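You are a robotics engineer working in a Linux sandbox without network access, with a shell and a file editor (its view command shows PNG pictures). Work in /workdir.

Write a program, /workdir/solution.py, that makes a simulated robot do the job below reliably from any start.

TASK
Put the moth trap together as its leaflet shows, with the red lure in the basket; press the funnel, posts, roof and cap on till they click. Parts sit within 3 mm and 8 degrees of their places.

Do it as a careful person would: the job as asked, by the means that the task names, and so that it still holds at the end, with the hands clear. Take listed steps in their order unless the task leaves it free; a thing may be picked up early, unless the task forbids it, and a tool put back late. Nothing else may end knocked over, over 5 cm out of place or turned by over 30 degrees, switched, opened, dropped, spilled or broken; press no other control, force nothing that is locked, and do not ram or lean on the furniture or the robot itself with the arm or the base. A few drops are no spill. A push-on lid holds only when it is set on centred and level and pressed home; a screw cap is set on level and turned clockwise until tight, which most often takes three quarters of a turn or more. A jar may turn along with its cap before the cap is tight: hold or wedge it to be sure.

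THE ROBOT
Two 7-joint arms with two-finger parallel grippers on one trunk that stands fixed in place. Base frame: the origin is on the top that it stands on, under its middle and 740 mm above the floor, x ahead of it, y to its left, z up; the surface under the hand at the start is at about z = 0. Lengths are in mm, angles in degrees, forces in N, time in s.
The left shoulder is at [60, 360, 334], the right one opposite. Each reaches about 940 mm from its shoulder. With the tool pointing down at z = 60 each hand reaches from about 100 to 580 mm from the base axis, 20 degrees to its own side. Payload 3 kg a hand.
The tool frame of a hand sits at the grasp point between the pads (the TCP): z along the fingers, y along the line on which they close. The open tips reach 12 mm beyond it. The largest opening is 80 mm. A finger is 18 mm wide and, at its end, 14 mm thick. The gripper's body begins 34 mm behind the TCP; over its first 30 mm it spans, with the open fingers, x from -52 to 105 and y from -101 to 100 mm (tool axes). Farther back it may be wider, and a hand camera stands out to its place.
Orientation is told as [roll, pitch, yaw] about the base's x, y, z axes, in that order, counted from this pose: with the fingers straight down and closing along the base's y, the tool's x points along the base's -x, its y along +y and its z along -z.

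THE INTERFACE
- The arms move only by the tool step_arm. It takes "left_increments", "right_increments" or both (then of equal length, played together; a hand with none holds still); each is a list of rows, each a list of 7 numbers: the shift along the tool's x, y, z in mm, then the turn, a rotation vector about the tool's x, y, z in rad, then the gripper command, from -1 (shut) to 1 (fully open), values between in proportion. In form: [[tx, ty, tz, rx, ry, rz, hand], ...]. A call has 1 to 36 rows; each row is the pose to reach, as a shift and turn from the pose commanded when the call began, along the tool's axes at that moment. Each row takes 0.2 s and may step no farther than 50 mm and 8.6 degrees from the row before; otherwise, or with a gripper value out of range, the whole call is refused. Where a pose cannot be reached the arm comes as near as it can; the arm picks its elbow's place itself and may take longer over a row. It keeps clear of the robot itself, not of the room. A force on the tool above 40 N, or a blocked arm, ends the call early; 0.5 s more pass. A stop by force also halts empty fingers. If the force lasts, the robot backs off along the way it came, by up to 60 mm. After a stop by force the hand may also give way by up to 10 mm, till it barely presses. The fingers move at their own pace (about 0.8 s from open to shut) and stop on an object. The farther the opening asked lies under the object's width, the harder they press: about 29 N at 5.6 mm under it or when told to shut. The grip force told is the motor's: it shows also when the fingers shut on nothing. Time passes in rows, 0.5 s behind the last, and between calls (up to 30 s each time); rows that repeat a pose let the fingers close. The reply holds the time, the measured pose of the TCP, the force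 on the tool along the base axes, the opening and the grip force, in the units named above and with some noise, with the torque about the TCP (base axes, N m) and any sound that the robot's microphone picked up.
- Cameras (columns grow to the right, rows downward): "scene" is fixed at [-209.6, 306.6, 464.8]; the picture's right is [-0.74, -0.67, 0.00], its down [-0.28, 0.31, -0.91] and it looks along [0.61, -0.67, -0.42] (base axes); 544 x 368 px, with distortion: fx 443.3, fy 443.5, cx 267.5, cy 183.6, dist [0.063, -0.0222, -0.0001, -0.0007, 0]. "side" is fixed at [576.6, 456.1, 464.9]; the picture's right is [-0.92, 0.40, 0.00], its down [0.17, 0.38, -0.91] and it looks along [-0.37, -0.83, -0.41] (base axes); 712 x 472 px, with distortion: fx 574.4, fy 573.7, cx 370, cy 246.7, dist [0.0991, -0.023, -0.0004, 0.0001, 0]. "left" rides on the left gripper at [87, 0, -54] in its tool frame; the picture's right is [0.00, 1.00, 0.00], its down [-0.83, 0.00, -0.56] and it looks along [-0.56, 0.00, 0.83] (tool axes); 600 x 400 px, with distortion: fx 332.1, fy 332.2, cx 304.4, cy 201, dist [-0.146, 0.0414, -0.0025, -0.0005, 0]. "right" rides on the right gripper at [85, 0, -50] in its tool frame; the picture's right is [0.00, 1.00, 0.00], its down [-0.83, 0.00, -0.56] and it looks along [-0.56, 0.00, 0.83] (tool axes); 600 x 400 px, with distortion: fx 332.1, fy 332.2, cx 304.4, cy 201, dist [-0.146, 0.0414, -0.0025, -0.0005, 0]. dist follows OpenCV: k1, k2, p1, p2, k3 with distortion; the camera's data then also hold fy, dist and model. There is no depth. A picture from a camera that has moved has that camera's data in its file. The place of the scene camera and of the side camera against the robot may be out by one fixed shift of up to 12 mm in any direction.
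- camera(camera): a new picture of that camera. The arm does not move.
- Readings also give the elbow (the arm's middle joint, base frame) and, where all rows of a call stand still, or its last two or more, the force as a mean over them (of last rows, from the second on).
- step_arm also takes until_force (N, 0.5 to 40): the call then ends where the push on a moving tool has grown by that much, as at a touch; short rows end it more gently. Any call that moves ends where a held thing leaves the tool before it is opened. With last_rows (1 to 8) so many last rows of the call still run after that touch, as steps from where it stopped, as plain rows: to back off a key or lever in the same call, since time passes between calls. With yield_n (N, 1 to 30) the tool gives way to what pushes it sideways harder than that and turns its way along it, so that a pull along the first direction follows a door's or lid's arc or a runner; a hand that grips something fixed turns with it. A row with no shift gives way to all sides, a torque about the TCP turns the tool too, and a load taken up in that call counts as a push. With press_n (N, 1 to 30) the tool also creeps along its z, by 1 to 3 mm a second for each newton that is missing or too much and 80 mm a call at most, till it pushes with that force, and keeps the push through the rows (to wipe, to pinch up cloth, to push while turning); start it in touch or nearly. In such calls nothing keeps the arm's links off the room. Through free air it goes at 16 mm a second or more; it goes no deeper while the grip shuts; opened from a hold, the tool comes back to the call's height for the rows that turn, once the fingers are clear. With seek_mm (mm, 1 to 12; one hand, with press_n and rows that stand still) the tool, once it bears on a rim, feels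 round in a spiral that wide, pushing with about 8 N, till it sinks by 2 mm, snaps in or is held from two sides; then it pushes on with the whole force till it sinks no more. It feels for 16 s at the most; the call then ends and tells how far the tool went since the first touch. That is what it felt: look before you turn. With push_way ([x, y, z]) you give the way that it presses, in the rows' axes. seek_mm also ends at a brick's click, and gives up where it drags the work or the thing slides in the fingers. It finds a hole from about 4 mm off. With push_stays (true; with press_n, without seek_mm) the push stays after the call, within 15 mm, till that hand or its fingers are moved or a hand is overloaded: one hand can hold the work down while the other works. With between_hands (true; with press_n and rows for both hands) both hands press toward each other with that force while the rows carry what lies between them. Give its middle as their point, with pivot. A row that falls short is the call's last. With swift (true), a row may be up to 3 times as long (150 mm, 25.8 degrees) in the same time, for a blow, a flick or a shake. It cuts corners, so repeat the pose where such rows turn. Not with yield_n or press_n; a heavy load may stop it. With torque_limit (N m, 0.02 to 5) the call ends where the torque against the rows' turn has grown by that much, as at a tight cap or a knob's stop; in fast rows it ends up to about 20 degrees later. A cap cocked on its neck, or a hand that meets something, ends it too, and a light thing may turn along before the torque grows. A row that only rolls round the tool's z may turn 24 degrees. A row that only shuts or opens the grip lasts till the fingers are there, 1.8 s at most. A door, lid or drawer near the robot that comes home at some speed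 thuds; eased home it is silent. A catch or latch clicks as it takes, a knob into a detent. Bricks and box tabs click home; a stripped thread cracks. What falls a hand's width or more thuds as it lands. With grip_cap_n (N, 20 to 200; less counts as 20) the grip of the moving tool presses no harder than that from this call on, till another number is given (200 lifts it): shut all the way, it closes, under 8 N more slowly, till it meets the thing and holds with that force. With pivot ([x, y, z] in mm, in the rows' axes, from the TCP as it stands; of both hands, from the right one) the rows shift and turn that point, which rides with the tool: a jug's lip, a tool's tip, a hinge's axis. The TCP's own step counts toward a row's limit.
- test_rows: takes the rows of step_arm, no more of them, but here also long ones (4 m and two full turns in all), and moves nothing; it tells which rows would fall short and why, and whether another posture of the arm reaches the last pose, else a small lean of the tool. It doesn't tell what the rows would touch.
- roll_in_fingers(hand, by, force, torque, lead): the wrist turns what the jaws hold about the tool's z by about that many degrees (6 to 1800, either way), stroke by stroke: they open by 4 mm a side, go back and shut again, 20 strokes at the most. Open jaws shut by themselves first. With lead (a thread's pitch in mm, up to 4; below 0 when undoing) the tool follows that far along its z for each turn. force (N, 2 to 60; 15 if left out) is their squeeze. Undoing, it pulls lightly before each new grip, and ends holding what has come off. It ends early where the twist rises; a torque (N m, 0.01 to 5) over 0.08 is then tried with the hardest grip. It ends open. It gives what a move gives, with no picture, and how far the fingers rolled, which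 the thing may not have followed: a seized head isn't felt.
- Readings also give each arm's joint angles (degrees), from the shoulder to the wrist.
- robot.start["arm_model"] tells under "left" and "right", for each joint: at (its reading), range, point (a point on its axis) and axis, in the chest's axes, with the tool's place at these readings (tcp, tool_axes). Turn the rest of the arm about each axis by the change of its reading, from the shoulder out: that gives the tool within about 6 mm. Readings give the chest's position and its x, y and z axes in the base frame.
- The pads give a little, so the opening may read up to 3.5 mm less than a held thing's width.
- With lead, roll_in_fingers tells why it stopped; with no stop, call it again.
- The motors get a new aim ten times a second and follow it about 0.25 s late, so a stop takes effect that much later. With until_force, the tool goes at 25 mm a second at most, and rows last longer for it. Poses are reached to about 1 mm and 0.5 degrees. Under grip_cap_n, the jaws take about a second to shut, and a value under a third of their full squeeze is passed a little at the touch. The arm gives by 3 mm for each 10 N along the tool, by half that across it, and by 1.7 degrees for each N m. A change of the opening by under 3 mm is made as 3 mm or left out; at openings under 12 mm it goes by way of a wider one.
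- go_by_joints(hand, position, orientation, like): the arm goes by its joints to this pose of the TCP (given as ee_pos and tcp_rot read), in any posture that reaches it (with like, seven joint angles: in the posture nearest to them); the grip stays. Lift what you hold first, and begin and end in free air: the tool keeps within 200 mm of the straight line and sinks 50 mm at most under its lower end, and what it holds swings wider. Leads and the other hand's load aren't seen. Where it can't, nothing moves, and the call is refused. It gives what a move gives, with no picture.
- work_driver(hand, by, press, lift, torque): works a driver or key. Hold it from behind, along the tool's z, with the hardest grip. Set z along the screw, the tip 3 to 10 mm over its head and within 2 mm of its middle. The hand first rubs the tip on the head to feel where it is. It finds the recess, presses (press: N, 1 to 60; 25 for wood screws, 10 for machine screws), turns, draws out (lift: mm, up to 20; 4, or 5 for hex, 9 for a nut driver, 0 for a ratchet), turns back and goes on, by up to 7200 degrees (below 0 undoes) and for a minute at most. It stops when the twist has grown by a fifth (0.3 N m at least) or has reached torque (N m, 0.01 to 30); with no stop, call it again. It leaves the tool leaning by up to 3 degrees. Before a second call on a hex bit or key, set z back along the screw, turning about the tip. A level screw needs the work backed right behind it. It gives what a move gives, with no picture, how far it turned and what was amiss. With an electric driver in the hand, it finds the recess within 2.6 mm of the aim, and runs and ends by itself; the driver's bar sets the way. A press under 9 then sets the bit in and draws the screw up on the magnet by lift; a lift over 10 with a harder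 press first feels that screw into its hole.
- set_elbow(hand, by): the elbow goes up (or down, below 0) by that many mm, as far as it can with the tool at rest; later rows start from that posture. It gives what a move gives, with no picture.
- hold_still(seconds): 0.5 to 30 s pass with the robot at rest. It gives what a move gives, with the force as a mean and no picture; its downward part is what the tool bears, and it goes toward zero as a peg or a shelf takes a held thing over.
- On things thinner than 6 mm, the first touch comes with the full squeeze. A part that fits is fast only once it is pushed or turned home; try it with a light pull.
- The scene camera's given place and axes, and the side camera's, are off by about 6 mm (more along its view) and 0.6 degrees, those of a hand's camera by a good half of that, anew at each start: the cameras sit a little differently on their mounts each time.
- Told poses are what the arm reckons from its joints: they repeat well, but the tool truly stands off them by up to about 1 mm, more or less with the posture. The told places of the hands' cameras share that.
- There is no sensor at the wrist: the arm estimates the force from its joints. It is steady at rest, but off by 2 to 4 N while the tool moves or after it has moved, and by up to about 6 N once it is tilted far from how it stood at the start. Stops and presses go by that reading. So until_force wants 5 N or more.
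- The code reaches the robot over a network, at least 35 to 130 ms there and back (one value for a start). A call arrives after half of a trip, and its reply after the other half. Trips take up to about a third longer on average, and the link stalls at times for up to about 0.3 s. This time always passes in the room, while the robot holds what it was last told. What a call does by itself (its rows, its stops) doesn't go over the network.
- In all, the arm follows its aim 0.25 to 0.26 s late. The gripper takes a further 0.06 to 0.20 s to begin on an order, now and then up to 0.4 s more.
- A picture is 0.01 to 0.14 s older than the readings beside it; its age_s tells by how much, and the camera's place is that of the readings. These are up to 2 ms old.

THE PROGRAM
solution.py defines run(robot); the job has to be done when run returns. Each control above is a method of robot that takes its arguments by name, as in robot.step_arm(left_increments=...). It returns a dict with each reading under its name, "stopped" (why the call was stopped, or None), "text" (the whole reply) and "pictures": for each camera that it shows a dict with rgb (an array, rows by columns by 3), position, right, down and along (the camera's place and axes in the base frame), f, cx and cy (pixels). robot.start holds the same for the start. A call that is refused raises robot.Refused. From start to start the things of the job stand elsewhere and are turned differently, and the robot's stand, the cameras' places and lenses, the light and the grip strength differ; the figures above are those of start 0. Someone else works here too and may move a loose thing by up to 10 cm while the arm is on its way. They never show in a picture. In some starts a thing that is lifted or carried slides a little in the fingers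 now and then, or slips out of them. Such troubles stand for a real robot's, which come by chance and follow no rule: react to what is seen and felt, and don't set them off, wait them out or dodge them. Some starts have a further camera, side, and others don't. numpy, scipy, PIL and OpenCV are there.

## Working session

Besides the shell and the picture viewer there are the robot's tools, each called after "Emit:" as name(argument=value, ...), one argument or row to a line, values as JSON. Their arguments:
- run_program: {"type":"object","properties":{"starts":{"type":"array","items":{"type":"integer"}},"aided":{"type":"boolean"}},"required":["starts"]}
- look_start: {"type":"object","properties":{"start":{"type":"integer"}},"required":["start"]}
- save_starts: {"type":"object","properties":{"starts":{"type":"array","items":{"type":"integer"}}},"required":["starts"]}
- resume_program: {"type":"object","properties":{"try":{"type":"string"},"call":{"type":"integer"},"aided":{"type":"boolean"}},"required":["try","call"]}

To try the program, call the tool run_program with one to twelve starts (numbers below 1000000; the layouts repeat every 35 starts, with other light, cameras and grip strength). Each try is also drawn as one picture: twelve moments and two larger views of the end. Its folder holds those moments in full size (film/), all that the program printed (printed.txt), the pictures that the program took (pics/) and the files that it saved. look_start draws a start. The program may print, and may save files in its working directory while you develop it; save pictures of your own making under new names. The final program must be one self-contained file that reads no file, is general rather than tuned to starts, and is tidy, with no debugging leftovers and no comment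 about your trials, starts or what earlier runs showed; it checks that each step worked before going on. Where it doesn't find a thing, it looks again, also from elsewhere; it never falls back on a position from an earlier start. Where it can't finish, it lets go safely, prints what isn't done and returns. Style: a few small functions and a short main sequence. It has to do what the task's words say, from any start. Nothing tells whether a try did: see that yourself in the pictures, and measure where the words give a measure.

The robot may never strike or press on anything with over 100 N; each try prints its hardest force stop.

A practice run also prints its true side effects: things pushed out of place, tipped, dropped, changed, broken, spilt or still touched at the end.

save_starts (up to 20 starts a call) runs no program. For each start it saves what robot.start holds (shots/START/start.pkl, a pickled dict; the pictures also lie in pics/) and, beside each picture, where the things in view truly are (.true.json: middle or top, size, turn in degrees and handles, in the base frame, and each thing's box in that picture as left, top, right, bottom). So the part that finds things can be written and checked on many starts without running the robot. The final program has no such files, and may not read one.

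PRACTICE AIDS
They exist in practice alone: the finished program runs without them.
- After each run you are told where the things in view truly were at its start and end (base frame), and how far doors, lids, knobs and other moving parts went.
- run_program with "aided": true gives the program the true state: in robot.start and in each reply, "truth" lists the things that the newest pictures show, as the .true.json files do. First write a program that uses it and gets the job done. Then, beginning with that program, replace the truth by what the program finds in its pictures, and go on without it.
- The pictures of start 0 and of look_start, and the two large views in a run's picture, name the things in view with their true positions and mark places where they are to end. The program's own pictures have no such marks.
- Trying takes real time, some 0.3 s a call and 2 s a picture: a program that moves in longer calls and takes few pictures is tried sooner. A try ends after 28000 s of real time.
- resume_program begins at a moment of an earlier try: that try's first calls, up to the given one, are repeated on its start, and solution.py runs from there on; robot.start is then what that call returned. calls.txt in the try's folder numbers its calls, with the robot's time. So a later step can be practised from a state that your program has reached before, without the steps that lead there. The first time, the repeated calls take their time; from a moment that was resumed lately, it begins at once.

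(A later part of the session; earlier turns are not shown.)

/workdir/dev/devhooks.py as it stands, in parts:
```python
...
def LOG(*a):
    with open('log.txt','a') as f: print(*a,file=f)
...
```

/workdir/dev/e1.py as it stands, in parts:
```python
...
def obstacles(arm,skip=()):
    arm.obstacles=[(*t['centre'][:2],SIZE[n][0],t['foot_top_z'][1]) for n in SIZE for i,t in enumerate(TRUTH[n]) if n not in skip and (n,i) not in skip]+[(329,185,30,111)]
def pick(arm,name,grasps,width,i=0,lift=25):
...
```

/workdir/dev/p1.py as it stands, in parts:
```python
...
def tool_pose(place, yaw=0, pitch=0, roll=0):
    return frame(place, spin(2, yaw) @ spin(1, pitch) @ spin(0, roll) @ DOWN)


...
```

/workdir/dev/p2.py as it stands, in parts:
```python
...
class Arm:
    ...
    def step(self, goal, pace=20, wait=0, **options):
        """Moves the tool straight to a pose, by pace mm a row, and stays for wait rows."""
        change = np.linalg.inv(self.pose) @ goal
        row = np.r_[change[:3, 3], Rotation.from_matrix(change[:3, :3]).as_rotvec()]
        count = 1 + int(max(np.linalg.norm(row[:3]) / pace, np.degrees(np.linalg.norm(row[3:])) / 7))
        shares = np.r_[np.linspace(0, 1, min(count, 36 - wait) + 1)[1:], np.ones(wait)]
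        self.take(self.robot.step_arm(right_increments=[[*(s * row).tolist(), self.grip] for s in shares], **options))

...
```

```bash
cd /workdir; cat dev/p1.py dev/p2.py dev/devhooks.py
```

```text
"""Puts the moth trap together with the right arm, guided by its hand camera and its sense of force.

Lengths are in mm and angles in degrees. A pose is a 4 x 4 matrix in the base frame.
"""
import cv2
import numpy as np
from scipy.sparse.csgraph import dijkstra
from scipy.spatial.transform import Rotation


class Trouble(Exception):
    """A step did not work."""


# ---------------------------------------------------------------- poses and kinematics

def spin(axis, angle):
    """Rotation matrices about axis 0, 1 or 2, for one angle or an array of them."""
    angle = np.radians(angle)
    i, j = (axis + 1) % 3, (axis + 2) % 3
    m = np.zeros(np.shape(angle) + (3, 3))
    m[..., axis, axis] = 1
    m[..., i, i] = m[..., j, j] = np.cos(angle)
    m[..., j, i], m[..., i, j] = np.sin(angle), -np.sin(angle)
    return m


def frame(place=(0, 0, 0), turn=np.eye(3)):
    pose = np.eye(4)
    pose[:3, :3], pose[:3, 3] = turn, place
    return pose


def carry(pose, points):
    return np.asarray(points) @ pose[:3, :3].T + pose[:3, 3]


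def raised(pose, height):
    return frame((0, 0, height)) @ pose


def tilt_of(pose):
    return np.degrees(np.arccos(np.clip(pose[2, 2], -1, 1)))


DOWN = np.diag([-1.0, 1.0, -1.0])


def tool_pose(place, yaw=0, pitch=0, roll=0):
    return frame(place, spin(2, yaw) @ spin(1, pitch) @ spin(0, roll) @ DOWN)


SHOULDER = np.array([60.0, -360.0, 334.0])
UPPER_ARM, FOREARM, HAND = np.array([82.5, 0, 316]), np.array([-82.5, 0, 384]), np.array([-88.0, 0, 207])
LIMITS = np.array([[-164, -99, -164, 6, -164, -33, -209], [164, 99, 164, 174, 164, 179, 119]])


def links(q):
    """(origin, axes) of the seven links at joint angles q; the last is the tool."""
    axes = [spin(2, q[..., 0])]
    for joint in range(1, 7):
        axes.append(axes[-1] @ spin(2 - joint % 2, q[..., joint]))
    elbow = SHOULDER + axes[2] @ UPPER_ARM
    wrist = elbow + axes[3] @ FOREARM
    shoulder = np.broadcast_to(SHOULDER, elbow.shape)
    return list(zip((shoulder, shoulder, elbow, elbow, wrist, wrist, wrist + axes[5] @ HAND), axes))


def slack(q):
    """How far the joints are from their nearest limit."""
    return np.minimum(q - LIMITS[0], LIMITS[1] - q).min(-1)


def postures(pose, step=3.0):
    """The joint angles that reach a tool pose, for every step of the last joint."""
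    q7 = np.tile(np.arange(LIMITS[0, 6], LIMITS[1, 6], step), 2)
    link6 = pose[:3, :3] @ spin(2, -q7)
    reach = pose[:3, 3] - link6 @ HAND - SHOULDER
    a, b = np.linalg.norm(UPPER_ARM), np.linalg.norm(FOREARM)
    with np.errstate(invalid="ignore"):
        bend = np.arccos(((reach ** 2).sum(1) - a * a - b * b) / (2 * a * b))
        q4 = np.degrees(bend + np.arccos(UPPER_ARM @ FOREARM / (a * b)))
        in4, in6 = spin(1, -q4) @ UPPER_ARM + FOREARM, np.einsum("nji,nj->ni", link6, reach)
        q5 = np.degrees(np.arcsin(-in6[:, 1] / in4[:, 0]))
    q5[len(q5) // 2:] = -q5[len(q5) // 2:] % 360 - 180
    q6 = np.arctan2(np.cos(np.radians(q5)) * in4[:, 0], in4[:, 2]) - np.arctan2(in6[:, 0], in6[:, 2])
    q6 = (np.degrees(q6) + 90) % 360 - 90
    m = link6 @ spin(1, -q6) @ spin(2, -q5) @ spin(1, -q4)
    q = np.concatenate([np.c_[np.degrees(np.arctan2(s * m[:, 1, 2], s * m[:, 0, 2])),
                              np.degrees(s * np.arccos(m[:, 2, 2].clip(-1, 1))),
                              np.degrees(np.arctan2(s * m[:, 2, 1], -s * m[:, 2, 0])), q4, q5, q6, q7]
                        for s in (1, -1)])
    return q[slack(q) > 1]


# ---------------------------------------------------------------- keeping clear

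# Balls (x, y, z, radius) that cover each link, in its own axes.
LINK_BALLS = [
    [(0, -70, 0, 60), (0, -25, -40, 58), (0, 0, -120, 58), (0, 0, -170, 58)],
    [(0, 70, 0, 60), (0, 25, 40, 58), (0, 0, 120, 58), (0, 0, 180, 58)],
    [(-82, 0, -70, 56), (0, 55, 0, 56)],
    [(0, -55, 0, 56), (-82, 0, 80, 58)],
    [(0, 0, -220, 58), (0, 45, -175, 50), (0, 82, -120, 34), (0, 90, -70, 36), (0, 80, 0, 52)],
    [(0, 0, 0, 52), (-45, 0, 0, 50), (-88, 0, -30, 50), (-88, 0, 25, 48)],
    [(0, 0, -130, 46), (0, -65, -122, 28), (87, 0, -58, 24), (50, 0, -78, 14), (-36, 0, -66, 22)]
    + [(0, y, z, r) for y in range(-80, 81, 32) for z, r in ((-56, 23), (-92, 29))],
]
# Upright cylinders (x, y, radius, top) of the robot's fixed parts: both bases and the mast's foot.
STAND = [(60, -360, 74, 70), (60, -360, 62, 150), (0, -360, 92, 100), (30, 360, 130, 420), (-10, 0, 62, 100)]
MAST = [(-20 - 0.27 * z, 0, z, 36) for z in range(100, 800, 40)]
LEAFLET_LEAN = 0.5


def finger_balls(opening):
    return [(0, side * (opening / 2 + y), z, r) for side in (-1, 1) for y, z, r in ((7, 3, 9), (10, -12, 12), (14, -26, 13))]


class Room:
    """What the arm has to keep clear of."""

    def __init__(self):
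        self.wall, self.leaflet, self.clutter = -np.inf, np.inf, []

    def clearance(self, q, obstacles, hand_balls):
        """The smallest gap between the arm, with these further balls on its hand, and the room or itself."""
        placed = []
        for (origin, axes), balls in zip(links(q), LINK_BALLS[:6] + [LINK_BALLS[6] + hand_balls]):
            balls = np.array(balls, float)
            centres = origin[:, None] + np.einsum("nij,kj->nki", axes, balls[:, :3])
            placed.append(np.concatenate([centres, np.broadcast_to(balls[:, 3:], centres.shape[:2] + (1,))], 2))
        x, y, z, r = np.moveaxis(np.concatenate(placed[2:], 1), 2, 0)
        gaps = [y - r - self.wall, (self.leaflet + LEAFLET_LEAN * z - x) / np.hypot(1, LEAFLET_LEAN) - r]
        for cx, cy, radius, top in STAND + self.clutter + obstacles:
            out, over = np.hypot(x - cx, y - cy) - radius, z - top
            gaps.append(np.hypot(out.clip(0), over.clip(0)) + np.maximum(out, over).clip(None, 0) - r)
        far = np.concatenate(placed[4:], 1)[:, :, None]
        near = np.concatenate(placed[:2] + [np.broadcast_to(MAST, (len(q), len(MAST), 4))], 1)[:, None]
        own = np.linalg.norm(far[..., :3] - near[..., :3], axis=3) - far[..., 3] - near[..., 3]
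        return np.minimum(np.min(gaps, (0, 2)), own.min((1, 2)))


JOINT_COST = np.array([1, 1.2, 0.7, 1.2, 0.5, 0.5, 0.2])


def route(start, goal, clearance, rng, margin=25):
    """Joint waypoints from start to goal along which the arm keeps the margin, save near the two ends."""
    ends = np.array([start, goal])
    end_gaps = clearance(ends) - 2

    def free(q):
        from_ends = np.linalg.norm((q[:, None] - ends) * JOINT_COST, axis=2)
        upright = links(q)[-1][1][:, 2, 2] < max(-0.5, links(ends)[-1][1][:, 2, 2].max() + 0.1)
        return upright & (clearance(q) >= np.minimum(margin, (end_gaps + 0.4 * from_ends).min(1)))

    def passable(a, b):
        return free(np.linspace(a, b, 3 + int(np.abs((b - a) * JOINT_COST).max() / 2))).all()

    if passable(start, goal):
        return [goal]
    share = rng.uniform(-0.3, 1.3, (900, 1)).clip(0, 1)
    nodes = start + share * (goal - start) + rng.normal(size=(900, 7)) * rng.uniform(3, 30, (900, 1))
    nodes = nodes[slack(nodes) > 3]
    nodes = np.concatenate([ends, nodes[free(nodes)][:220]])
    cost = np.linalg.norm((nodes[:, None] - nodes) * JOINT_COST, axis=2) + 8
    cost += cost ** 2 / 400
    checked = set()
    for _ in range(1200):
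        length, before = dijkstra(cost, indices=1, return_predecessors=True)
        if np.isinf(length[0]):
            break
        path = [0]
        while path[-1] != 1:
            path.append(before[path[-1]])
        for i, j in set(zip(path, path[1:])) - checked:
            checked.add((i, j))
            if not passable(nodes[i], nodes[j]):
                cost[i, j] = cost[j, i] = np.inf
                break
        else:
            return list(nodes[path[1:]])
    return None


# ---------------------------------------------------------------- the arm

class Arm:
    """The right arm: where it is, what it holds, and its moves."""

    def __init__(self, robot):
        self.robot, self.room, self.rng = robot, Room(), np.random.default_rng(0)
        self.obstacles, self.load, self.grip, self.heard = [], [], 1.0, ""
        self.take(robot.start)

    def take(self, reply):
        roll, pitch, yaw = reply["right_tcp_rot"]
        self.pose = tool_pose(reply["right_ee_pos"], yaw, pitch, roll)
        self.q, self.opening = np.array(reply["right_joint angles"]), reply["right_opening"]
        self.force, self.stopped = np.array(reply["right_contact_force"]), reply["stopped"]
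        self.heard += reply["text"]
        TRACE(self, reply)  #dev

    def clearance(self, q):
        return self.room.clearance(q, self.obstacles, finger_balls(self.opening) + self.load)

    def travel(self, goal):
        """Goes to these joint angles, round whatever is in the way."""
        for margin in (25, 25, 18, 18, 12, 12):
            waypoints = route(self.q, goal, self.clearance, self.rng, margin)
            if waypoints is not None and all(self.swing(q) for q in waypoints):
                return
        raise Trouble("the arm finds no way there")

    def swing(self, goal):
        pieces = 1 + int(np.abs((goal - self.q) * JOINT_COST).max() / 45)
        for q in np.linspace(self.q, goal, pieces + 1)[1:]:
            place, axes = links(q)[-1]
            angles = Rotation.from_matrix(axes @ DOWN).as_euler("xyz", degrees=True)
            try:
                self.take(self.robot.go_by_joints(hand="right", position=place.tolist(),
                                                  orientation=angles.tolist(), like=q.tolist()))
            except self.robot.Refused as why:
                print("   refused", q.round(), why, self.clearance(q[None]))  #dev
                return False
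            if self.stopped:
                raise Trouble("the arm was stopped on its way: " + self.stopped)
        return True

    def step(self, goal, pace=20, wait=0, **options):
        """Moves the tool straight to a pose, by pace mm a row, and stays for wait rows."""
        change = np.linalg.inv(self.pose) @ goal
        row = np.r_[change[:3, 3], Rotation.from_matrix(change[:3, :3]).as_rotvec()]
        count = 1 + int(max(np.linalg.norm(row[:3]) / pace, np.degrees(np.linalg.norm(row[3:])) / 7))
        shares = np.r_[np.linspace(0, 1, min(count, 36 - wait) + 1)[1:], np.ones(wait)]
        self.take(self.robot.step_arm(right_increments=[[*(s * row).tolist(), self.grip] for s in shares], **options))

    def miss(self, goal):
        return np.linalg.norm(self.pose[:3, 3] - goal[:3, 3])

    def open_to(self, width, **options):
        self.grip = float(np.clip(width / 40 - 1, -1, 1))
        self.step(self.pose, **options)
import pickle
np.set_printoptions(suppress=True,precision=1,linewidth=170)
VERBOSE=[True]; PICS=[]; TRUTH={}
def TRACE(arm,r):
    import sys
    ex=[l for l in r['text'].split('\n') if not l.startswith(('clock','left','right_ee','right_tcp','right_con','right_wrist','right_open','right_grip','right_joint','right_elbow','right joints','chest','truth','head'))]
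    if VERBOSE[0] or ex:
        f=sys._getframe(2); names=[]
        while f and len(names)<3 and f.f_code.co_name!='<module>': names.append(f.f_code.co_name); f=f.f_back
        LOG('  %6.1f'%r['clock'],'<'.join(names),arm.pose[:3,3].round(1),np.array(r['right_tcp_rot']).round(1),'F',arm.force,'o',arm.opening,'g',r['right_grip_force'],arm.q.round().astype(int),*ex)
def LOG(*a):
    with open('log.txt','a') as f: print(*a,file=f)
def SNAP(arm,cam='right',tag=''):
    r=arm.robot.camera(camera=cam); p=r['pictures'][cam]; KEEP(arm,r,p,tag); return p
def KEEP(arm,r,p,tag=''):
    seen={}
    for t in r.get('truth') or []: seen.setdefault(t['name'],[]).append(t)
    TRUTH.update(seen)
    PICS.append(dict(p,tag=tag,tool=arm.pose.copy(),ee=arm.pose[:3,3],rpy=Rotation.from_matrix(arm.pose[:3,:3]@DOWN).as_euler('xyz',degrees=True),truth=r.get('truth'),opening=arm.opening,q=arm.q))
    with open('pics.pkl','ab') as f: pickle.dump(PICS[-1],f)
    LOG('     pic',len(PICS)-1,tag)
```

```bash
cd /workdir; cat dev/e1.py; cat dev/sheet.py; cat dev/geo.py
```

```text
def T(name,i=0):
    t=TRUTH[name][i]; return frame([*t['centre'][:2],t['foot_top_z'][0]],spin(2,t['yaw']))
def show(*names):
    for n in names: LOG('   TRUE',n,[(t['centre'],t['yaw'],t['tilt'],t['foot_top_z']) for t in TRUTH[n]])
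def best(arm,poses,back=45):
    out=[]
    for g in poses:
        q=postures(g); h=g@frame((0,0,-back)); qh=postures(h)
        if not len(q) or not len(qh): continue
        qh=qh[np.abs(q[:,None]-qh).sum(2).argmin(1)]
        c=np.minimum(arm.clearance(q),arm.clearance(qh)); lean=np.abs(np.sin(np.radians(q[:,1]))*np.sin(np.radians(q[:,2])))
        s=np.minimum(c,25)+2*np.minimum(np.minimum(slack(q),slack(qh)),8)-60*lean-.03*np.abs(qh-arm.q).sum(1)-1000*(np.abs(q-qh).max(1)>40)-10*(np.abs(q[:,4])>90)
        i=s.argmax(); out.append((s[i],c[i],g,h,qh[i]))
    o=max(out,key=lambda o:o[0]); LOG('best',o[0].round(),o[1].round(),o[4].round()); return o[2:]
def exact(arm,g,**k):
    arm.step(g,**k)
    for _ in range(2):
        if arm.miss(g)>.3: arm.step(g)
SIZE={'trap bucket':(53,85),'trap funnel':(58,43),'trap roof':(68,17),'lure basket':(16,43),'red lure':(6,32),'basket cap':(16,25),'roof post':(7,74)}
def obstacles(arm,skip=()):
    arm.obstacles=[(*t['centre'][:2],SIZE[n][0],t['foot_top_z'][1]) for n in SIZE for i,t in enumerate(TRUTH[n]) if n not in skip and (n,i) not in skip]+[(329,185,30,111)]
def pick(arm,name,grasps,width,i=0,lift=25):
    obstacles(arm); arm.open_to(width); obstacles(arm,[(name,i)])
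    g,h,q=best(arm,[T(name,i)@g for g in grasps]); rel=np.linalg.inv(T(name,i))@g
    obstacles(arm); arm.travel(q); SNAP(arm,tag='hover '+name); show(name)
    if name!='roof post': g=T(name,i)@rel
    exact(arm,g); arm.open_to(0); SNAP(arm,tag='grip'); arm.step(raised(g,lift)); SNAP(arm,tag='lifted'); show(name)
    obstacles(arm,[(name,i)])
    hold=np.linalg.inv(rel); r,top=SIZE[name]
    arm.load=[(*carry(hold,p),min(r,20)) for p in ([(0,0,min(r,20))] if r<20 else [((r-20)*np.cos(a),(r-20)*np.sin(a),min(20,top)) for a in np.arange(8)*np.pi/4])]
    return rel
def place(arm,rel,goals,above,gap,press,name,width):
    load,arm.load=arm.load,[]
    g,h,q=best(arm,[raised(p@rel,above) for p in goals],0); arm.load=load; arm.travel(q); g=raised(g,-above); SNAP(arm,tag='above'); 
    exact(arm,raised(g,gap)); SNAP(arm,tag='near'); show(name)
    arm.step(raised(g,-4 if press else -1),pace=3,until_force=6); SNAP(arm,tag='touch'); show(name)
    if press:
        for f in (8,16,23,30):
            if f>press: break
            arm.heard=''; arm.step(arm.pose,wait=10,press_n=f); SNAP(arm,tag='pressed'); show(name,'trap bucket')
            if 'heard' in arm.heard: break
    arm.open_to(width); arm.load=[]; arm.step(raised(arm.pose,50)); SNAP(arm,tag='left'); show(name,'trap bucket')
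def park(robot):
    p=np.array(robot.start['left_ee_pos'])
    for d in ([0,0,450-p[2]],[400-p[0],380-p[1],30]):
        n=1+int(np.linalg.norm(d)/40); robot.step_arm(left_increments=[[*map(float,DOWN@d*k/n),0,0,0,1] for k in range(1,n+1)])
YAWS=range(0,360,15)
def run(robot):
    arm=Arm(robot); park(robot); arm.room.wall=-545; arm.room.leaflet=517
    for p in [(340,-100,380),(400,-330,380)]:
        g,h,q=best(arm,[tool_pose(p,0,40)],0); arm.travel(q); SNAP(arm)
    rel=pick(arm,'trap bucket',[frame(turn=spin(2,a))@tool_pose((0,s*49.5,77)) for a in YAWS for s in (1,-1)],34)
    place(arm,rel,[frame((200,90,0),spin(2,a)) for a in YAWS],40,8,0,'trap bucket',34)
    rel=pick(arm,'trap funnel',[tool_pose((s*46,0,44),a) for a in (90,-90) for s in (1,-1)],36)
    place(arm,rel,[T('trap bucket')@frame((0,0,59),spin(2,a)) for a in YAWS],45,18,8,'trap funnel',36)
    g,h,q=best(arm,[T('trap funnel')@tool_pose((0,0,70),a) for a in (0,180)],0); obstacles(arm); arm.open_to(80); arm.travel(q); SNAP(arm)
    arm.step(raised(g,-35),pace=3,until_force=6)
    arm.step(arm.pose,wait=12,press_n=28)
    arm.step(raised(arm.pose,60)); SNAP(arm,tag='done')

    def views(z,yaws=(0,60,120),pitch=0):
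        for a in yaws:
            obstacles(arm); g,h,q=best(arm,[tool_pose(T('trap bucket')[:3,3]+[0,0,z],a,pitch)],0); arm.travel(q); SNAP(arm,tag='view')
    LOG('=====')
    for s in (1,-1):
        i=int(np.argmax([t['centre'][0] if t['centre'][2]<60 else 0 for t in TRUTH['roof post']]))
        posts=list(TRUTH['roof post'])
        rel=pick(arm,'roof post',[tool_pose((0,0,50),a) for a in YAWS],36,i)
        place(arm,rel,[T('trap funnel')@frame((46*s,0,30),spin(2,a)) for a in YAWS],40,17,30,'roof post',36)
        if s==1: TRUTH['roof post']=[posts[1-i]]
    views(200)
    rel=pick(arm,'trap roof',[tool_pose((0,0,18),a) for a in (0,20,-20,160,180,200)],60)
    place(arm,rel,[T('trap funnel')@frame((0,0,87),spin(2,a)) for a in (0,180)],45,17,30,'trap roof',60)
    views(210)
    rel=pick(arm,'lure basket',[tool_pose((0,0,46),a) for a in YAWS],44)
    place(arm,rel,[T('trap roof')@frame((0,0,-12),spin(2,a)) for a in YAWS],55,33,0,'lure basket',44)
    views(215)
    rel=pick(arm,'red lure',[tool_pose((0,0,34),a) for a in YAWS],34)
    place(arm,rel,[T('lure basket')@frame((0,0,24),spin(2,a)) for a in YAWS],45,23,0,'red lure',30)
    views(215,(60,),25)
    rel=pick(arm,'basket cap',[tool_pose((0,0,15),a) for a in YAWS],50)
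    place(arm,rel,[T('lure basket')@frame((0,0,33),spin(2,a)) for a in YAWS],40,14,30,'basket cap',50)
    views(225)
import cv2,numpy as np,pickle,sys,glob
def sheet(ims,name,nc=3,w=600,h=400):
    ims=[cv2.resize(i,(w,h),interpolation=cv2.INTER_CUBIC if i.shape[1]<w else cv2.INTER_AREA) for i in ims]
    while len(ims)%nc: ims.append(np.zeros_like(ims[0]))
    cv2.imwrite(name,np.vstack([np.hstack(ims[i:i+nc]) for i in range(0,len(ims),nc)]))
def load(d):
    P=[]
    with open(d+'/pics.pkl','rb') as f:
        while True:
            try: x=pickle.load(f)
            except EOFError: return P
            P+=x if isinstance(x,list) else [x]
if __name__=='__main__':
    d=sorted(glob.glob('runs/*'))[-1] if sys.argv[1]=='-' else glob.glob('runs/'+sys.argv[1])[0]
    P=load(d)
    idx=eval(sys.argv[2]); nc=int(sys.argv[3]) if len(sys.argv)>3 else 3
    w=int(sys.argv[4]) if len(sys.argv)>4 else 540
    ims=[(P[i]['rgb'][::-1,::-1,::-1] if P[i]['rgb'].shape[1]==600 else P[i]['rgb'][:,:,::-1]).copy() for i in idx]
    for i,im in zip(idx,ims): cv2.putText(im,str(i),(5,390),0,.8,(0,0,255),2)
    sheet(ims,'v/a.png',nc,w,w*2//3)
import numpy as np, cv2, pickle, sys
from scipy.spatial.transform import Rotation as Rot
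from scipy.optimize import least_squares
from sheet import sheet
np.set_printoptions(suppress=True,precision=2,linewidth=170)
R0=np.diag([-1.,1,-1])
def rot(rpy): return Rot.from_euler('xyz',rpy,degrees=True).as_matrix()@R0
def cam(p,c):
    R=rot(p['rpy']); A=np.array([p['right'],p['down'],p['along']]).T
    return p['position']+R@c[:3], Rot.from_rotvec(R@np.radians(c[3:])).as_matrix()@A
def project(p,C,X):
    c=(X-C[0])@C[1]; x,y=c[...,0]/c[...,2],c[...,1]/c[...,2]; k1,k2,p1,p2,_=p['dist']; r=x*x+y*y; s=1+k1*r+k2*r*r
    return np.stack([p['f']*(x*s+2*p1*x*y+p2*(r+2*x*x))+p['cx'], p['fy']*(y*s+p1*(r+2*y*y)+2*p2*x*y)+p['cy']],-1)
def model(name,g):
    G=type('G',(),g)
    if name=='bucket': return [(0,[(0,0),(G.b_r0,0),(G.b_r1,G.b_z1),(G.b_ro,G.b_z1),(G.b_ro,G.b_zo),(G.b_rt,85),(G.b_ri,G.b_zi),(G.b_rf,G.b_zf),(0,G.b_zf)])]
    if name=='funnel':
        s=[(G.f_sh,G.f_z1),(G.f_so,G.f_z1),(G.f_so,G.f_sz),(G.f_sc,G.f_sz),(G.f_sh,G.f_sz-G.f_sd)]
        return [(0,[(G.f_rb,0),(G.f_rb+3,0),(G.f_ri+3,G.f_z0),(G.f_ro,G.f_z0),(G.f_ro,G.f_z1),(G.f_ri,G.f_z1)]),(G.f_a,s),(-G.f_a,s)]
    if name=='roof':
        s=[(G.r_sh,G.r_z1),(G.r_so,G.r_z1),(G.r_so,G.r_sz),(G.r_sh,G.r_sz)]
        return [(0,[(G.r_h,0),(G.r_ro,0),(G.r_ro,G.r_z1),(G.r_c,G.r_z1),(G.r_c,G.r_cz),(G.r_hc,G.r_cz)]),(G.r_a,s),(-G.r_a,s)]
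    if name=='basket': return [(0,[(0,0),(G.k_b,0),(G.k_b,G.k_z0),(G.k_f,G.k_z0),(G.k_f,G.k_z1),(G.k_n,G.k_z1),(G.k_n,G.k_z),(G.k_h,G.k_z),(G.k_h,4),(0,4)])]
    if name=='lure': return [(0,[(0,0),(G.l_r,0),(G.l_r,G.l_z),(0,G.l_z)])]
    if name=='post': return [(0,[(0,16),(G.p_r,16),(G.p_r,G.p_z1),(G.p_p,G.p_z1),(G.p_p,G.p_z),(0,G.p_z)])]
    if name=='cap': return [(0,[(0,0),(G.c_r,0),(G.c_r,G.c_z1),(G.c_s,G.c_z1),(G.c_s,G.c_z2),(G.c_k,G.c_z2),(G.c_k,G.c_z),(0,G.c_z)])]
g0=dict(b_r0=41,b_r1=49,b_z1=73,b_ro=52.5,b_zo=84,b_rt=50,b_ri=47,b_zi=84,b_rf=38,b_zf=3,
 f_sh=5.3,f_z1=31,f_so=9.5,f_sz=43,f_sc=6.5,f_sd=1.2,f_rb=19,f_ri=34,f_z0=28,f_ro=58,f_a=45,
 r_sh=5.3,r_z1=4,r_so=9,r_sz=10,r_h=12,r_ro=68,r_c=20,r_cz=17,r_hc=12.5,r_a=45,
 k_b=11.5,k_z0=30,k_f=16,k_z1=33,k_n=11.5,k_z=43,k_h=7.5,l_r=6,l_z=32,p_r=7,p_z1=62,p_p=5,p_z=74,c_r=15,c_z1=14,c_s=6,c_z2=22,c_k=8,c_z=25)
def points(m,eye,m0):
    P,T=[],[]
    for (ox,prof),(_,pr0) in zip(m,m0):
        e=eye-[ox,0,0]; az=np.arctan2(e[1],e[0]); d=np.hypot(e[0],e[1])
        for i,(r,z) in enumerate(prof):
            if r==0: continue
            a=np.linspace(0,2*np.pi,72 if pr0[i][0]>25 else 32,endpoint=False)
            P.append(np.c_[ox+r*np.cos(a),r*np.sin(a),z+0*a]); T.append(np.c_[-np.sin(a),np.cos(a),0*a])
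            r2,z2=prof[(i+1)%len(prof)]
            if pr0[(i+1)%len(prof)][1]-pr0[i][1]>4.5 and pr0[(i+1)%len(prof)][0]>0:
                t=np.linspace(.15,.85,8); re=r+(r2-r)*(e[2]-z)/(z2-z); da=np.arccos(np.clip(re/d,-1,1))
                for a in (az+da,az-da):
                    rr=r+(r2-r)*t; P.append(np.c_[ox+rr*np.cos(a),rr*np.sin(a),z+(z2-z)*t]); T.append(np.tile([(r2-r)*np.cos(a),(r2-r)*np.sin(a),z2-z],(8,1))/(z2-z))
    return np.concatenate(P),np.concatenate(T)
def visible(m,P,eye):
    d=eye-P; d/=np.linalg.norm(d,axis=1)[:,None]; X=P[:,None]+d[:,None]*np.arange(1,110,.7)[:,None]; hid=np.zeros(len(P),bool)
    for ox,prof in m:
        ras=np.zeros((1000,1000),np.uint8); cv2.fillPoly(ras,[np.round(np.array([(r if r else -5,z) for r,z in prof])*10+[0,10]).astype(np.int32)],1); ras=cv2.erode(ras,np.ones((3,3),np.uint8))
        hid|=ras[np.clip(X[...,2]*10+10.5,0,999).astype(int),np.clip(np.hypot(X[...,0]-ox,X[...,1])*10+.5,0,999).astype(int)].any(1)
    return ~hid
def Rz(a): return Rot.from_euler('z',a,degrees=True).as_matrix()
def run(obs,poses,g,free,ncal,ws=(9,7,6,5,4,3,3,2,2,2,1.5,1.5)):
    cal=np.zeros((ncal,6)); pk=list(poses)
    def unpack(x): return x[:6*ncal].reshape(-1,6),dict(zip(pk,x[6*ncal:6*ncal+4*len(pk)].reshape(-1,4))),{**g,**dict(zip(free,x[6*ncal+4*len(pk):]))}
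    x=np.r_[cal.ravel(),np.ravel([poses[k] for k in pk]),[g[k] for k in free]]; x0=x.copy()
    def geom(x,p,ci,key):
        cal,ps,gg=unpack(x); C=cam(p,cal[ci]); q=ps[key]; R=Rz(q[3]); m=model(key.split('.')[0],gg); eye=(C[0]-q[:3])@R
        P,T=points(m,eye,model(key.split('.')[0],g)); return m,eye,P,project(p,C,P@R.T+q[:3]),lambda:project(p,C,(P+.1*T)@R.T+q[:3])
    for it,w in enumerate(ws):
        M=[]
        for p,ci,key in obs:
            m,eye,P,u,f=geom(x,p,ci,key); t=f()-u; n=np.c_[t[:,1],-t[:,0]]; n/=np.linalg.norm(n,axis=1)[:,None]+1e-9
            ok=visible(m,P,eye)&(u[:,0]>5)&(u[:,0]<595)&(u[:,1]>5)&(u[:,1]<395)&~((u[:,1]>272)&(np.abs(u[:,0]-300)>105))
            im=cv2.GaussianBlur(np.log(p['rgb'].astype(np.float32)+12),(0,0),.8); s=np.arange(-w-1,w+1.01,.25)
            S=(u[:,None]+n[:,None]*s[:,None]).astype(np.float32); v=cv2.remap(im,S[...,0],S[...,1],cv2.INTER_CUBIC)
            G=np.linalg.norm(v[:,4:]-v[:,:-4],axis=2); ss=s[2:-2]; pkk=(G[:,1:-1]>=G[:,:-2])&(G[:,1:-1]>G[:,2:]); sc=G[:,1:-1]*pkk*np.exp(-.5*(ss[1:-1]/w)**2*2)
            j=sc.argmax(1); st=sc.max(1); ok&=st>.03
            M.append((ok,u+n*ss[1:-1][j][:,None],n,np.sqrt(np.minimum(st/.15,1))))
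        sig=np.r_[np.tile([3,3,3,.4,.4,.4],ncal),np.tile([5,5,.3,5],len(pk)),np.full(len(free),2.0 if it>1 else .01)]
        def res(x): return np.concatenate([(((geom(x,*o)[3]-e)*n).sum(1)*wt)[ok] for o,(ok,e,n,wt) in zip(obs,M)]+[(x-x0)/sig])
        f=res(x); J=np.stack([(res(x+1e-3*e)-f)/1e-3 for e in np.eye(len(x))],1); dx=0*x
        for _ in range(6):
            wt=1/(1+((f+J@dx)/max(.5,w/4))**2); wt[-len(x):]=1; dx=-np.linalg.solve(J.T@(J*wt[:,None]),J.T@(wt*f))
        x=x+dx
    print('median res',np.median(np.abs(f))); cal,ps,gg=unpack(x); print(cal); print(ps); print({k:round(float(gg[k]),2) for k in free})
    ims=[]
    for o in obs:
        m,eye,P,u,f=geom(x,*o); u=u[visible(m,P,eye)]; c=(u.min(0)+u.max(0))/2; h=(u.max(0)-u.min(0)).max()*.56; k=210/h
        im=cv2.warpAffine(o[0]['rgb'][:,:,::-1],np.array([[-k,0,210+k*c[0]],[0,-k,210+k*c[1]]]),(420,420),flags=cv2.INTER_CUBIC); im=np.clip(255*(im/im.max())**.7,0,255).astype(np.uint8)
        for a in (210-k*(u-c)).round().astype(int): cv2.circle(im,tuple(a),1,(255,0,0),-1)
        ims.append(im)
    return ims
if __name__=='__main__':
    A=pickle.load(open('runs/006_start4/pics.pkl','rb'))
    obs=[(A[i],0,'bucket') for i in range(4)]+[(A[i],0,'funnel') for i in range(4,8)]+[(A[i],0,'roof') for i in range(8,12)]+[(A[i],0,'lure') for i in range(12,15)]+[(A[i],0,'basket') for i in range(15,18)]+[(A[i],0,'post.1') for i in (18,19,20,21,22)]
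    poses={'bucket':[317,-159,0,0],'funnel':[251,41,0,-157],'roof':[407,-47,0,[t['yaw'] for t in A[9]['truth'] if t['name']=='trap roof'][0]],'lure':[438,-266,0,0],'basket':[454,-420,0,0],'post.1':[340,-250,0,0]}
    ims=run(obs,poses,g0,[k for k in g0 if k[0]!='c'],1)
    sheet([ims[i] for i in (0,1,4,5,9,13,15,20)],'v/a.png',4,420,420)
```

```bash
cd /workdir; ls runs/009_start16 runs/009_start16/*/ ; cut -c1-260 runs/009_start16/log.txt | tail -40; cat runs/009_start16/printed.txt | tail; cat runs/009_start16/calls.txt | tail -20
```

```text
runs/009_start16:
calls.txt
film
film.png
log.txt
pics
pics.pkl
printed.txt
solution.py

runs/009_start16/film/:
00_0s.png
01_7s.png
02_7s.png
03_13s.png
04_19s.png
05_24s.png
06_24s.png
07_30s.png
08_36s.png
09_42s.png
10_42s.png
11_46s.png

runs/009_start16/pics/:
000_left.json
000_left.png
000_right.json
000_right.png
000_scene.json
000_scene.png
000_side.json
000_side.png
007_right.json
007_right.png
010_right.json
010_right.png
013_right.json
013_right.png
019_right.json
019_right.png
021_right.json
021_right.png
026_right.json
026_right.png
030_right.json
030_right.png
032_right.json
032_right.png
035_right.json
035_right.png
040_right.json
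040_right.png
046_right.json
046_right.png
048_right.json
048_right.png
    19.6 step<exact<pick [ 444.5 -198.8   77.3] [ 0.3  0.3 21.9] F [-0.1  1.  -0.6] o 34.4 g 0.1 [ 16  11   6 152  -3  17   3]
    20.4 step<exact<pick [ 444.1 -199.1   76.8] [ 0.  -0.3 22.3] F [ 0.1 -1.1 -0.6] o 34.4 g 0.0 [ 17  11   5 153  -4  16   3]
    21.7 step<open_to<pick [ 444.3 -198.9   78.1] [ 0.7 -0.4 22.3] F [-0.6  1.6  2.7] o 6.0 g 37.9 [ 16  11   6 153  -2  16   1] right_mean force: [-0.54, 0.65, 1.2]
     pic 3 grip
    22.8 step<pick<run [ 443.8 -199.1  100.3] [-0.7  0.  22.2] F [ 0.  -0.1 -0.6] o 5.6 g 38.3 [ 17   6   6 153  -4  20   4]
     pic 4 lifted
   TRUE trap bucket [([427.0, -156.0, 62.0], 172.0, 4, [14.0, 110.0])]
best 39.0 87.0 [ 66.   9.   1. 145.  -0.  26.   7.]
    24.3 swing<<genexpr><travel [ 455.7 -121.5  134.5] [ 2.4 -6.3 24.3] F [-0.9  0.1 -1. ] o 5.6 g 37.9 [ 20   5  11 149   2  19   4]
    26.5 swing<<genexpr><travel [364.  -10.5 126.2] [ 1.2 -3.1 42.2] F [ 2.  1. -3.] o 5.6 g 37.5 [ 42   7   6 147   0  23   6]
    27.9 swing<<genexpr><travel [242.9  64.7 117.3] [-0.1  0.  60.1] F [-2.4  1.5 -1.3] o 5.6 g 37.9 [ 66   9   1 145  -1  26   7]
     pic 5 above
    29.1 step<exact<place [243.   65.5  84.7] [-0.1 -0.1 60. ] F [-1.7 -0.4  0.3] o 5.6 g 38.1 [ 65  14   1 144  -1  21   8]
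    29.9 step<exact<place [242.9  65.2  84.9] [-0.1  0.  60. ] F [-1.7 -0.5  0.2] o 5.6 g 37.8 [ 65  14   1 144  -1  21   8]
     pic 6 near
   TRUE trap bucket [([203.0, 89.0, 47.0], -150.0, 4, [0.0, 95.0])]
    31.5 step<place<run [243.8  65.8  81.6] [ 0.5 -0.1 60.2] F [-1.2  2.4  0. ] o 5.6 g 37.7 [ 64  15   2 144   0  21   6] stopped in row 3 (right hand): the force on the tool changed by as much as was asked; the commanded pose now lies on the row's line, as f
     pic 7 touch
   TRUE trap bucket [([203.0, 89.0, 45.0], -150.0, 3, [-2.0, 91.0])]
    32.8 step<open_to<place [243.   65.1  80.4] [ 0.   0.  60.2] F [-1.4  2.4  0.3] o 33.6 g 0.0 [ 65  15   2 144  -1  21   7] right_mean force: [-1.17, 2.51, 0.62]
    34.8 step<place<run [242.8  65.4 130.6] [ 0.   0.  60.2] F [-0.9  0.9  1.1] o 33.6 g 0.1 [ 64   7   2 145   0  28   7]
     pic 8 left
   TRUE trap bucket [([203.0, 89.0, 43.0], -149.0, 0, [0.0, 85.0])]
   TRUE trap bucket [([203.0, 89.0, 43.0], -149.0, 0, [0.0, 85.0])]
    36.2 step<open_to<pick [242.8  65.4 130.5] [ 0.   0.  59.7] F [-1.   1.3  1.3] o 36.8 g 0.1 [ 64   7   2 145   0  28   7] right_mean force: [-0.87, 1.26, 1.21]
best 38.0 43.0 [ 57.   5.  -1. 159.   0.  16. -59.]
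    37.8 swing<<genexpr><travel [276.4  40.9 124.2] [-1.4 -3.2 83.4] F [-1.  -0.5  0. ] o 36.8 g 0.1 [ 59   6   3 148  -1  22 -21]
    39.5 swing<<genexpr><travel [271.1 -43.4  89.1] [ -0.2  -0.2 115.2] F [0.8 1.7 0.9] o 36.8 g 0.1 [ 51   5   5 160  -1  16 -58]
     pic 9 hover trap funnel
   TRUE trap funnel [([230.0, -63.0, 22.0], -155.0, 0, [0.0, 43.0])]
    40.8 step<exact<pick [272.3 -43.   43.6] [  0.4   0.  114.6] F [-2.1  0.1  0.4] o 36.8 g 0.0 [ 56  14   0 157   0   8 -59]
    41.7 step<exact<pick [271.4 -44.2  43.7] [ -0.3   0.3 115.1] F [0.  0.6 0. ] o 36.8 g 0.1 [ 57  14  -1 158  -1   8 -58]
    42.5 step<exact<pick [271.6 -44.   44.8] [ -0.1  -0.2 115.1] F [-1.4 -0.1  0. ] o 36.8 g 0.0 [ 56  14   0 158   0   8 -59]
    43.7 step<open_to<pick [271.9 -43.7  44.6] [ -0.1  -0.2 115.1] F [-1.   0.7 -0.1] o 18.0 g 38.2 [ 56  14   0 158   0   8 -59] right_mean force: [-0.75, 0.5, 0.41]
     pic 10 grip
    44.9 step<pick<run [271.7 -43.9  68.9] [  0.3   0.  115.1] F [-0.9  0.5 -0.3] o 15.2 g 0.0 [ 55   9   1 159   0  13 -59]
     pic 11 lifted
   TRUE trap funnel [([229.0, -63.0, 22.0], -155.0, 1, [0.0, 45.0])]
best 39.0 51.0 [ 68.   9.   0. 138.  -0.  33. -38.]
    46.0 swing<<genexpr><travel [271.6 -43.9  68.7] [  0.3   0.  115.1] F [-0.8  0.6 -0.2] o 0.0 g 30.0 [ 55   9   1 159   0  13 -59] stopped (right hand): the held thing left the tool; the commanded pose is now the measured one
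                                                                           ~~~~~~~~~~^^^
  File "solution.py", line 210, in travel
    if waypoints is not None and all(self.swing(q) for q in waypoints):
                                 ~~~^^^^^^^^^^^^^^^^^^^^^^^^^^^^^^^^^^
  File "solution.py", line 210, in <genexpr>
    if waypoints is not None and all(self.swing(q) for q in waypoints):
                                     ~~~~~~~~~~^^^
  File "solution.py", line 226, in swing
    raise Trouble("the arm was stopped on its way: " + self.stopped)
<run_path>.Trouble: the arm was stopped on its way: stopped (right hand): the held thing left the tool; the commanded pose is now the measured one
23 29.1 s step_arm
24 29.9 s step_arm
25 30.0 s camera
26 31.5 s step_arm
27 31.6 s camera
28 32.8 s step_arm
29 34.8 s step_arm
30 34.9 s camera
31 36.2 s step_arm
32 37.8 s go_by_joints
33 39.5 s go_by_joints
34 39.6 s camera
35 40.8 s step_arm
36 41.7 s step_arm
37 42.5 s step_arm
38 43.7 s step_arm
39 43.8 s camera
40 44.9 s step_arm
41 45.0 s camera
42 46.0 s go_by_joints
```

```bash
cd /workdir; python3 dev/sheet.py "009*" "[9,10,11]" 3 540 && echo ok; grep -n -A8 "hover trap funnel" runs/008_start16/log.txt | cut -c1-220
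```

```text
ok
45:     pic 9 hover trap funnel
46-   TRUE trap funnel [([230.0, -63.0, 22.0], -155.0, 0, [0.0, 43.0])]
47-    41.9 step<exact<pick [271.4 -44.   43.5] [  0.   -0.1 115.2] F [-1.8  1.   0.3] o 36.8 g 0.1 [ 56  14   0 158   0   8 -59]
48-    42.7 step<exact<pick [271.8 -43.3  43.5] [  0.2   0.3 115.2] F [ 0.1 -1.8  0.2] o 36.8 g 0.2 [ 57  14   0 158   0   8 -58]
49-    43.6 step<exact<pick [271.7 -43.4  44.5] [ -0.3   0.1 114.7] F [-1.6  0.2 -0.3] o 36.8 g 0.1 [ 57  14  -1 158   0   8 -58]
50-    44.6 step<open_to<pick [271.7 -43.3  44.5] [ -0.3   0.1 114.7] F [-1.5  0.2 -0.7] o 18.0 g 38.0 [ 57  14  -1 158  -1   8 -58] right_mean force: [-1.66, 0.04, 0.06]
51-     pic 10 grip
52-    45.8 step<pick<run [271.8 -43.6  69. ] [  0.2  -0.2 115.2] F [0.  0.9 0.1] o 18.0 g 38.1 [ 55   9   1 159   1  12 -60]
53-     pic 11 lifted
```

View /workdir/v/a.png

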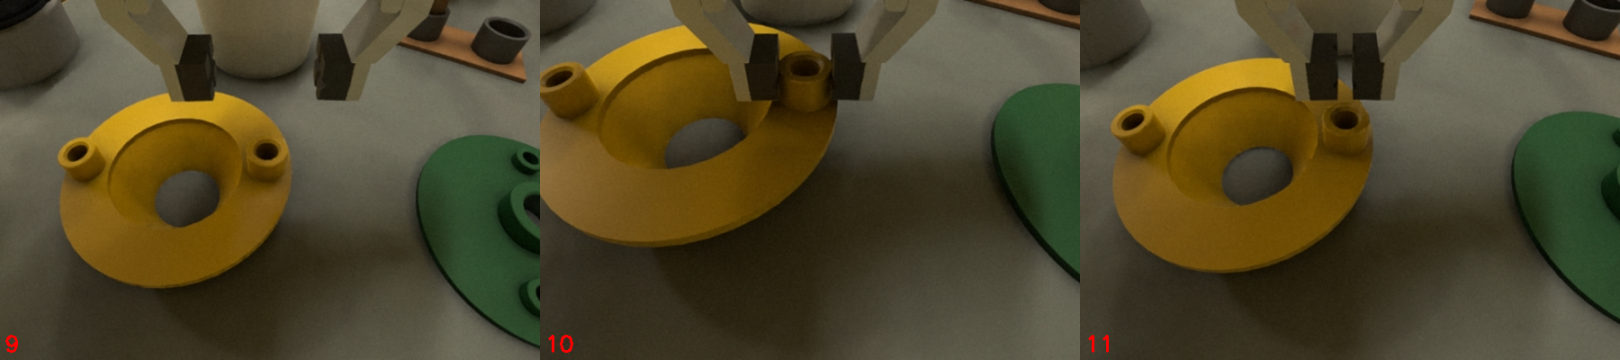

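```bash
cd /workdir; python3 - <<'E'
s=open('dev/e1.py').read()
s=s.replace("""    obstacles(arm,[(name,i)])
    hold=""","""    arm.step(arm.pose,wait=2)
    if arm.opening<3: LOG('LOST'); return pick(arm,name,grasps,width,i,lift)
    obstacles(arm,[(name,i)])
    hold=""")
s=s.replace("tool_pose((s*46,0,44),a)","tool_pose((s*46,0,43.3),a)")
open('dev/e1.py','w').write(s)
E
cat dev/p1.py dev/p2.py dev/devhooks.py dev/e1.py > solution.py
```

```text
(no output)
```

Emit:
run_program(
  starts=[16],
  aided=true,
)

```text
start 16: the program ran to its end; ended at 316 s after 280 calls; force stops 2, the hardest at 43 N; side effects: none; picture: runs/010_start16/film.png
truly, at the start (base frame, mm): trap bucket middle [426.0, -153.0, 43.0], turned 172.0 degrees; lure basket middle [229.0, -184.0, 22.0], turned 31.0 degrees; red lure middle [262.0, -333.0, 16.0], turned 172.0 degrees; trap funnel middle [230.0, -63.0, 22.0], turned -155.0 degrees; roof post middle [288.0, -250.0, 39.0], turned -90.0 degrees; roof post middle [340.0, -250.0, 39.0], turned -90.0 degrees; trap roof middle [419.0, 3.0, 9.0], turned -88.0 degrees; basket cap middle [371.0, -352.0, 13.0], turned -55.0 degrees; leaflet middle [615.0, -150.0, 133.0], turned -90.0 degrees; cracked barrel middle [329.0, 185.0, 58.0], turned -90.0 degrees
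truly, at the end (base frame, mm): trap bucket middle [211.0, 94.0, 43.0], turned -162.0 degrees; lure basket middle [211.0, 94.0, 155.0], turned -56.0 degrees; red lure middle [211.0, 93.0, 154.0], turned 117.0 degrees; trap funnel middle [211.0, 94.0, 81.0], turned -131.0 degrees; roof post middle [241.0, 129.0, 124.0], turned 78.0 degrees; roof post middle [181.0, 60.0, 124.0], turned -28.0 degrees; trap roof middle [211.0, 94.0, 155.0], turned -131.0 degrees; basket cap middle [211.0, 94.0, 180.0], turned 19.0 degrees; cracked barrel middle [329.0, 185.0, 58.0], turned -90.0 degrees; dosing cup middle [354.0, 370.0, 185.0], turned -90.0 degrees; lock ring middle [354.0, 370.0, 159.0], turned -90.0 degrees; hand sprayer middle [354.0, 369.0, 79.0], turned -90.0 degrees; leaflet middle [613.0, 370.0, 133.0], turned -90.0 degrees
   refused [ 87.  -5. -48. 145. -62.  13. -73.] it found no way there; nothing moved [106.6]
   refused [ 76.   1. -27. 139. -38.  25. -54.] it found no way there; nothing moved [123.6]
   refused [ 82.  -4. -24. 143. -34.  17. -53.] it found no way there; nothing moved [86.3]
```

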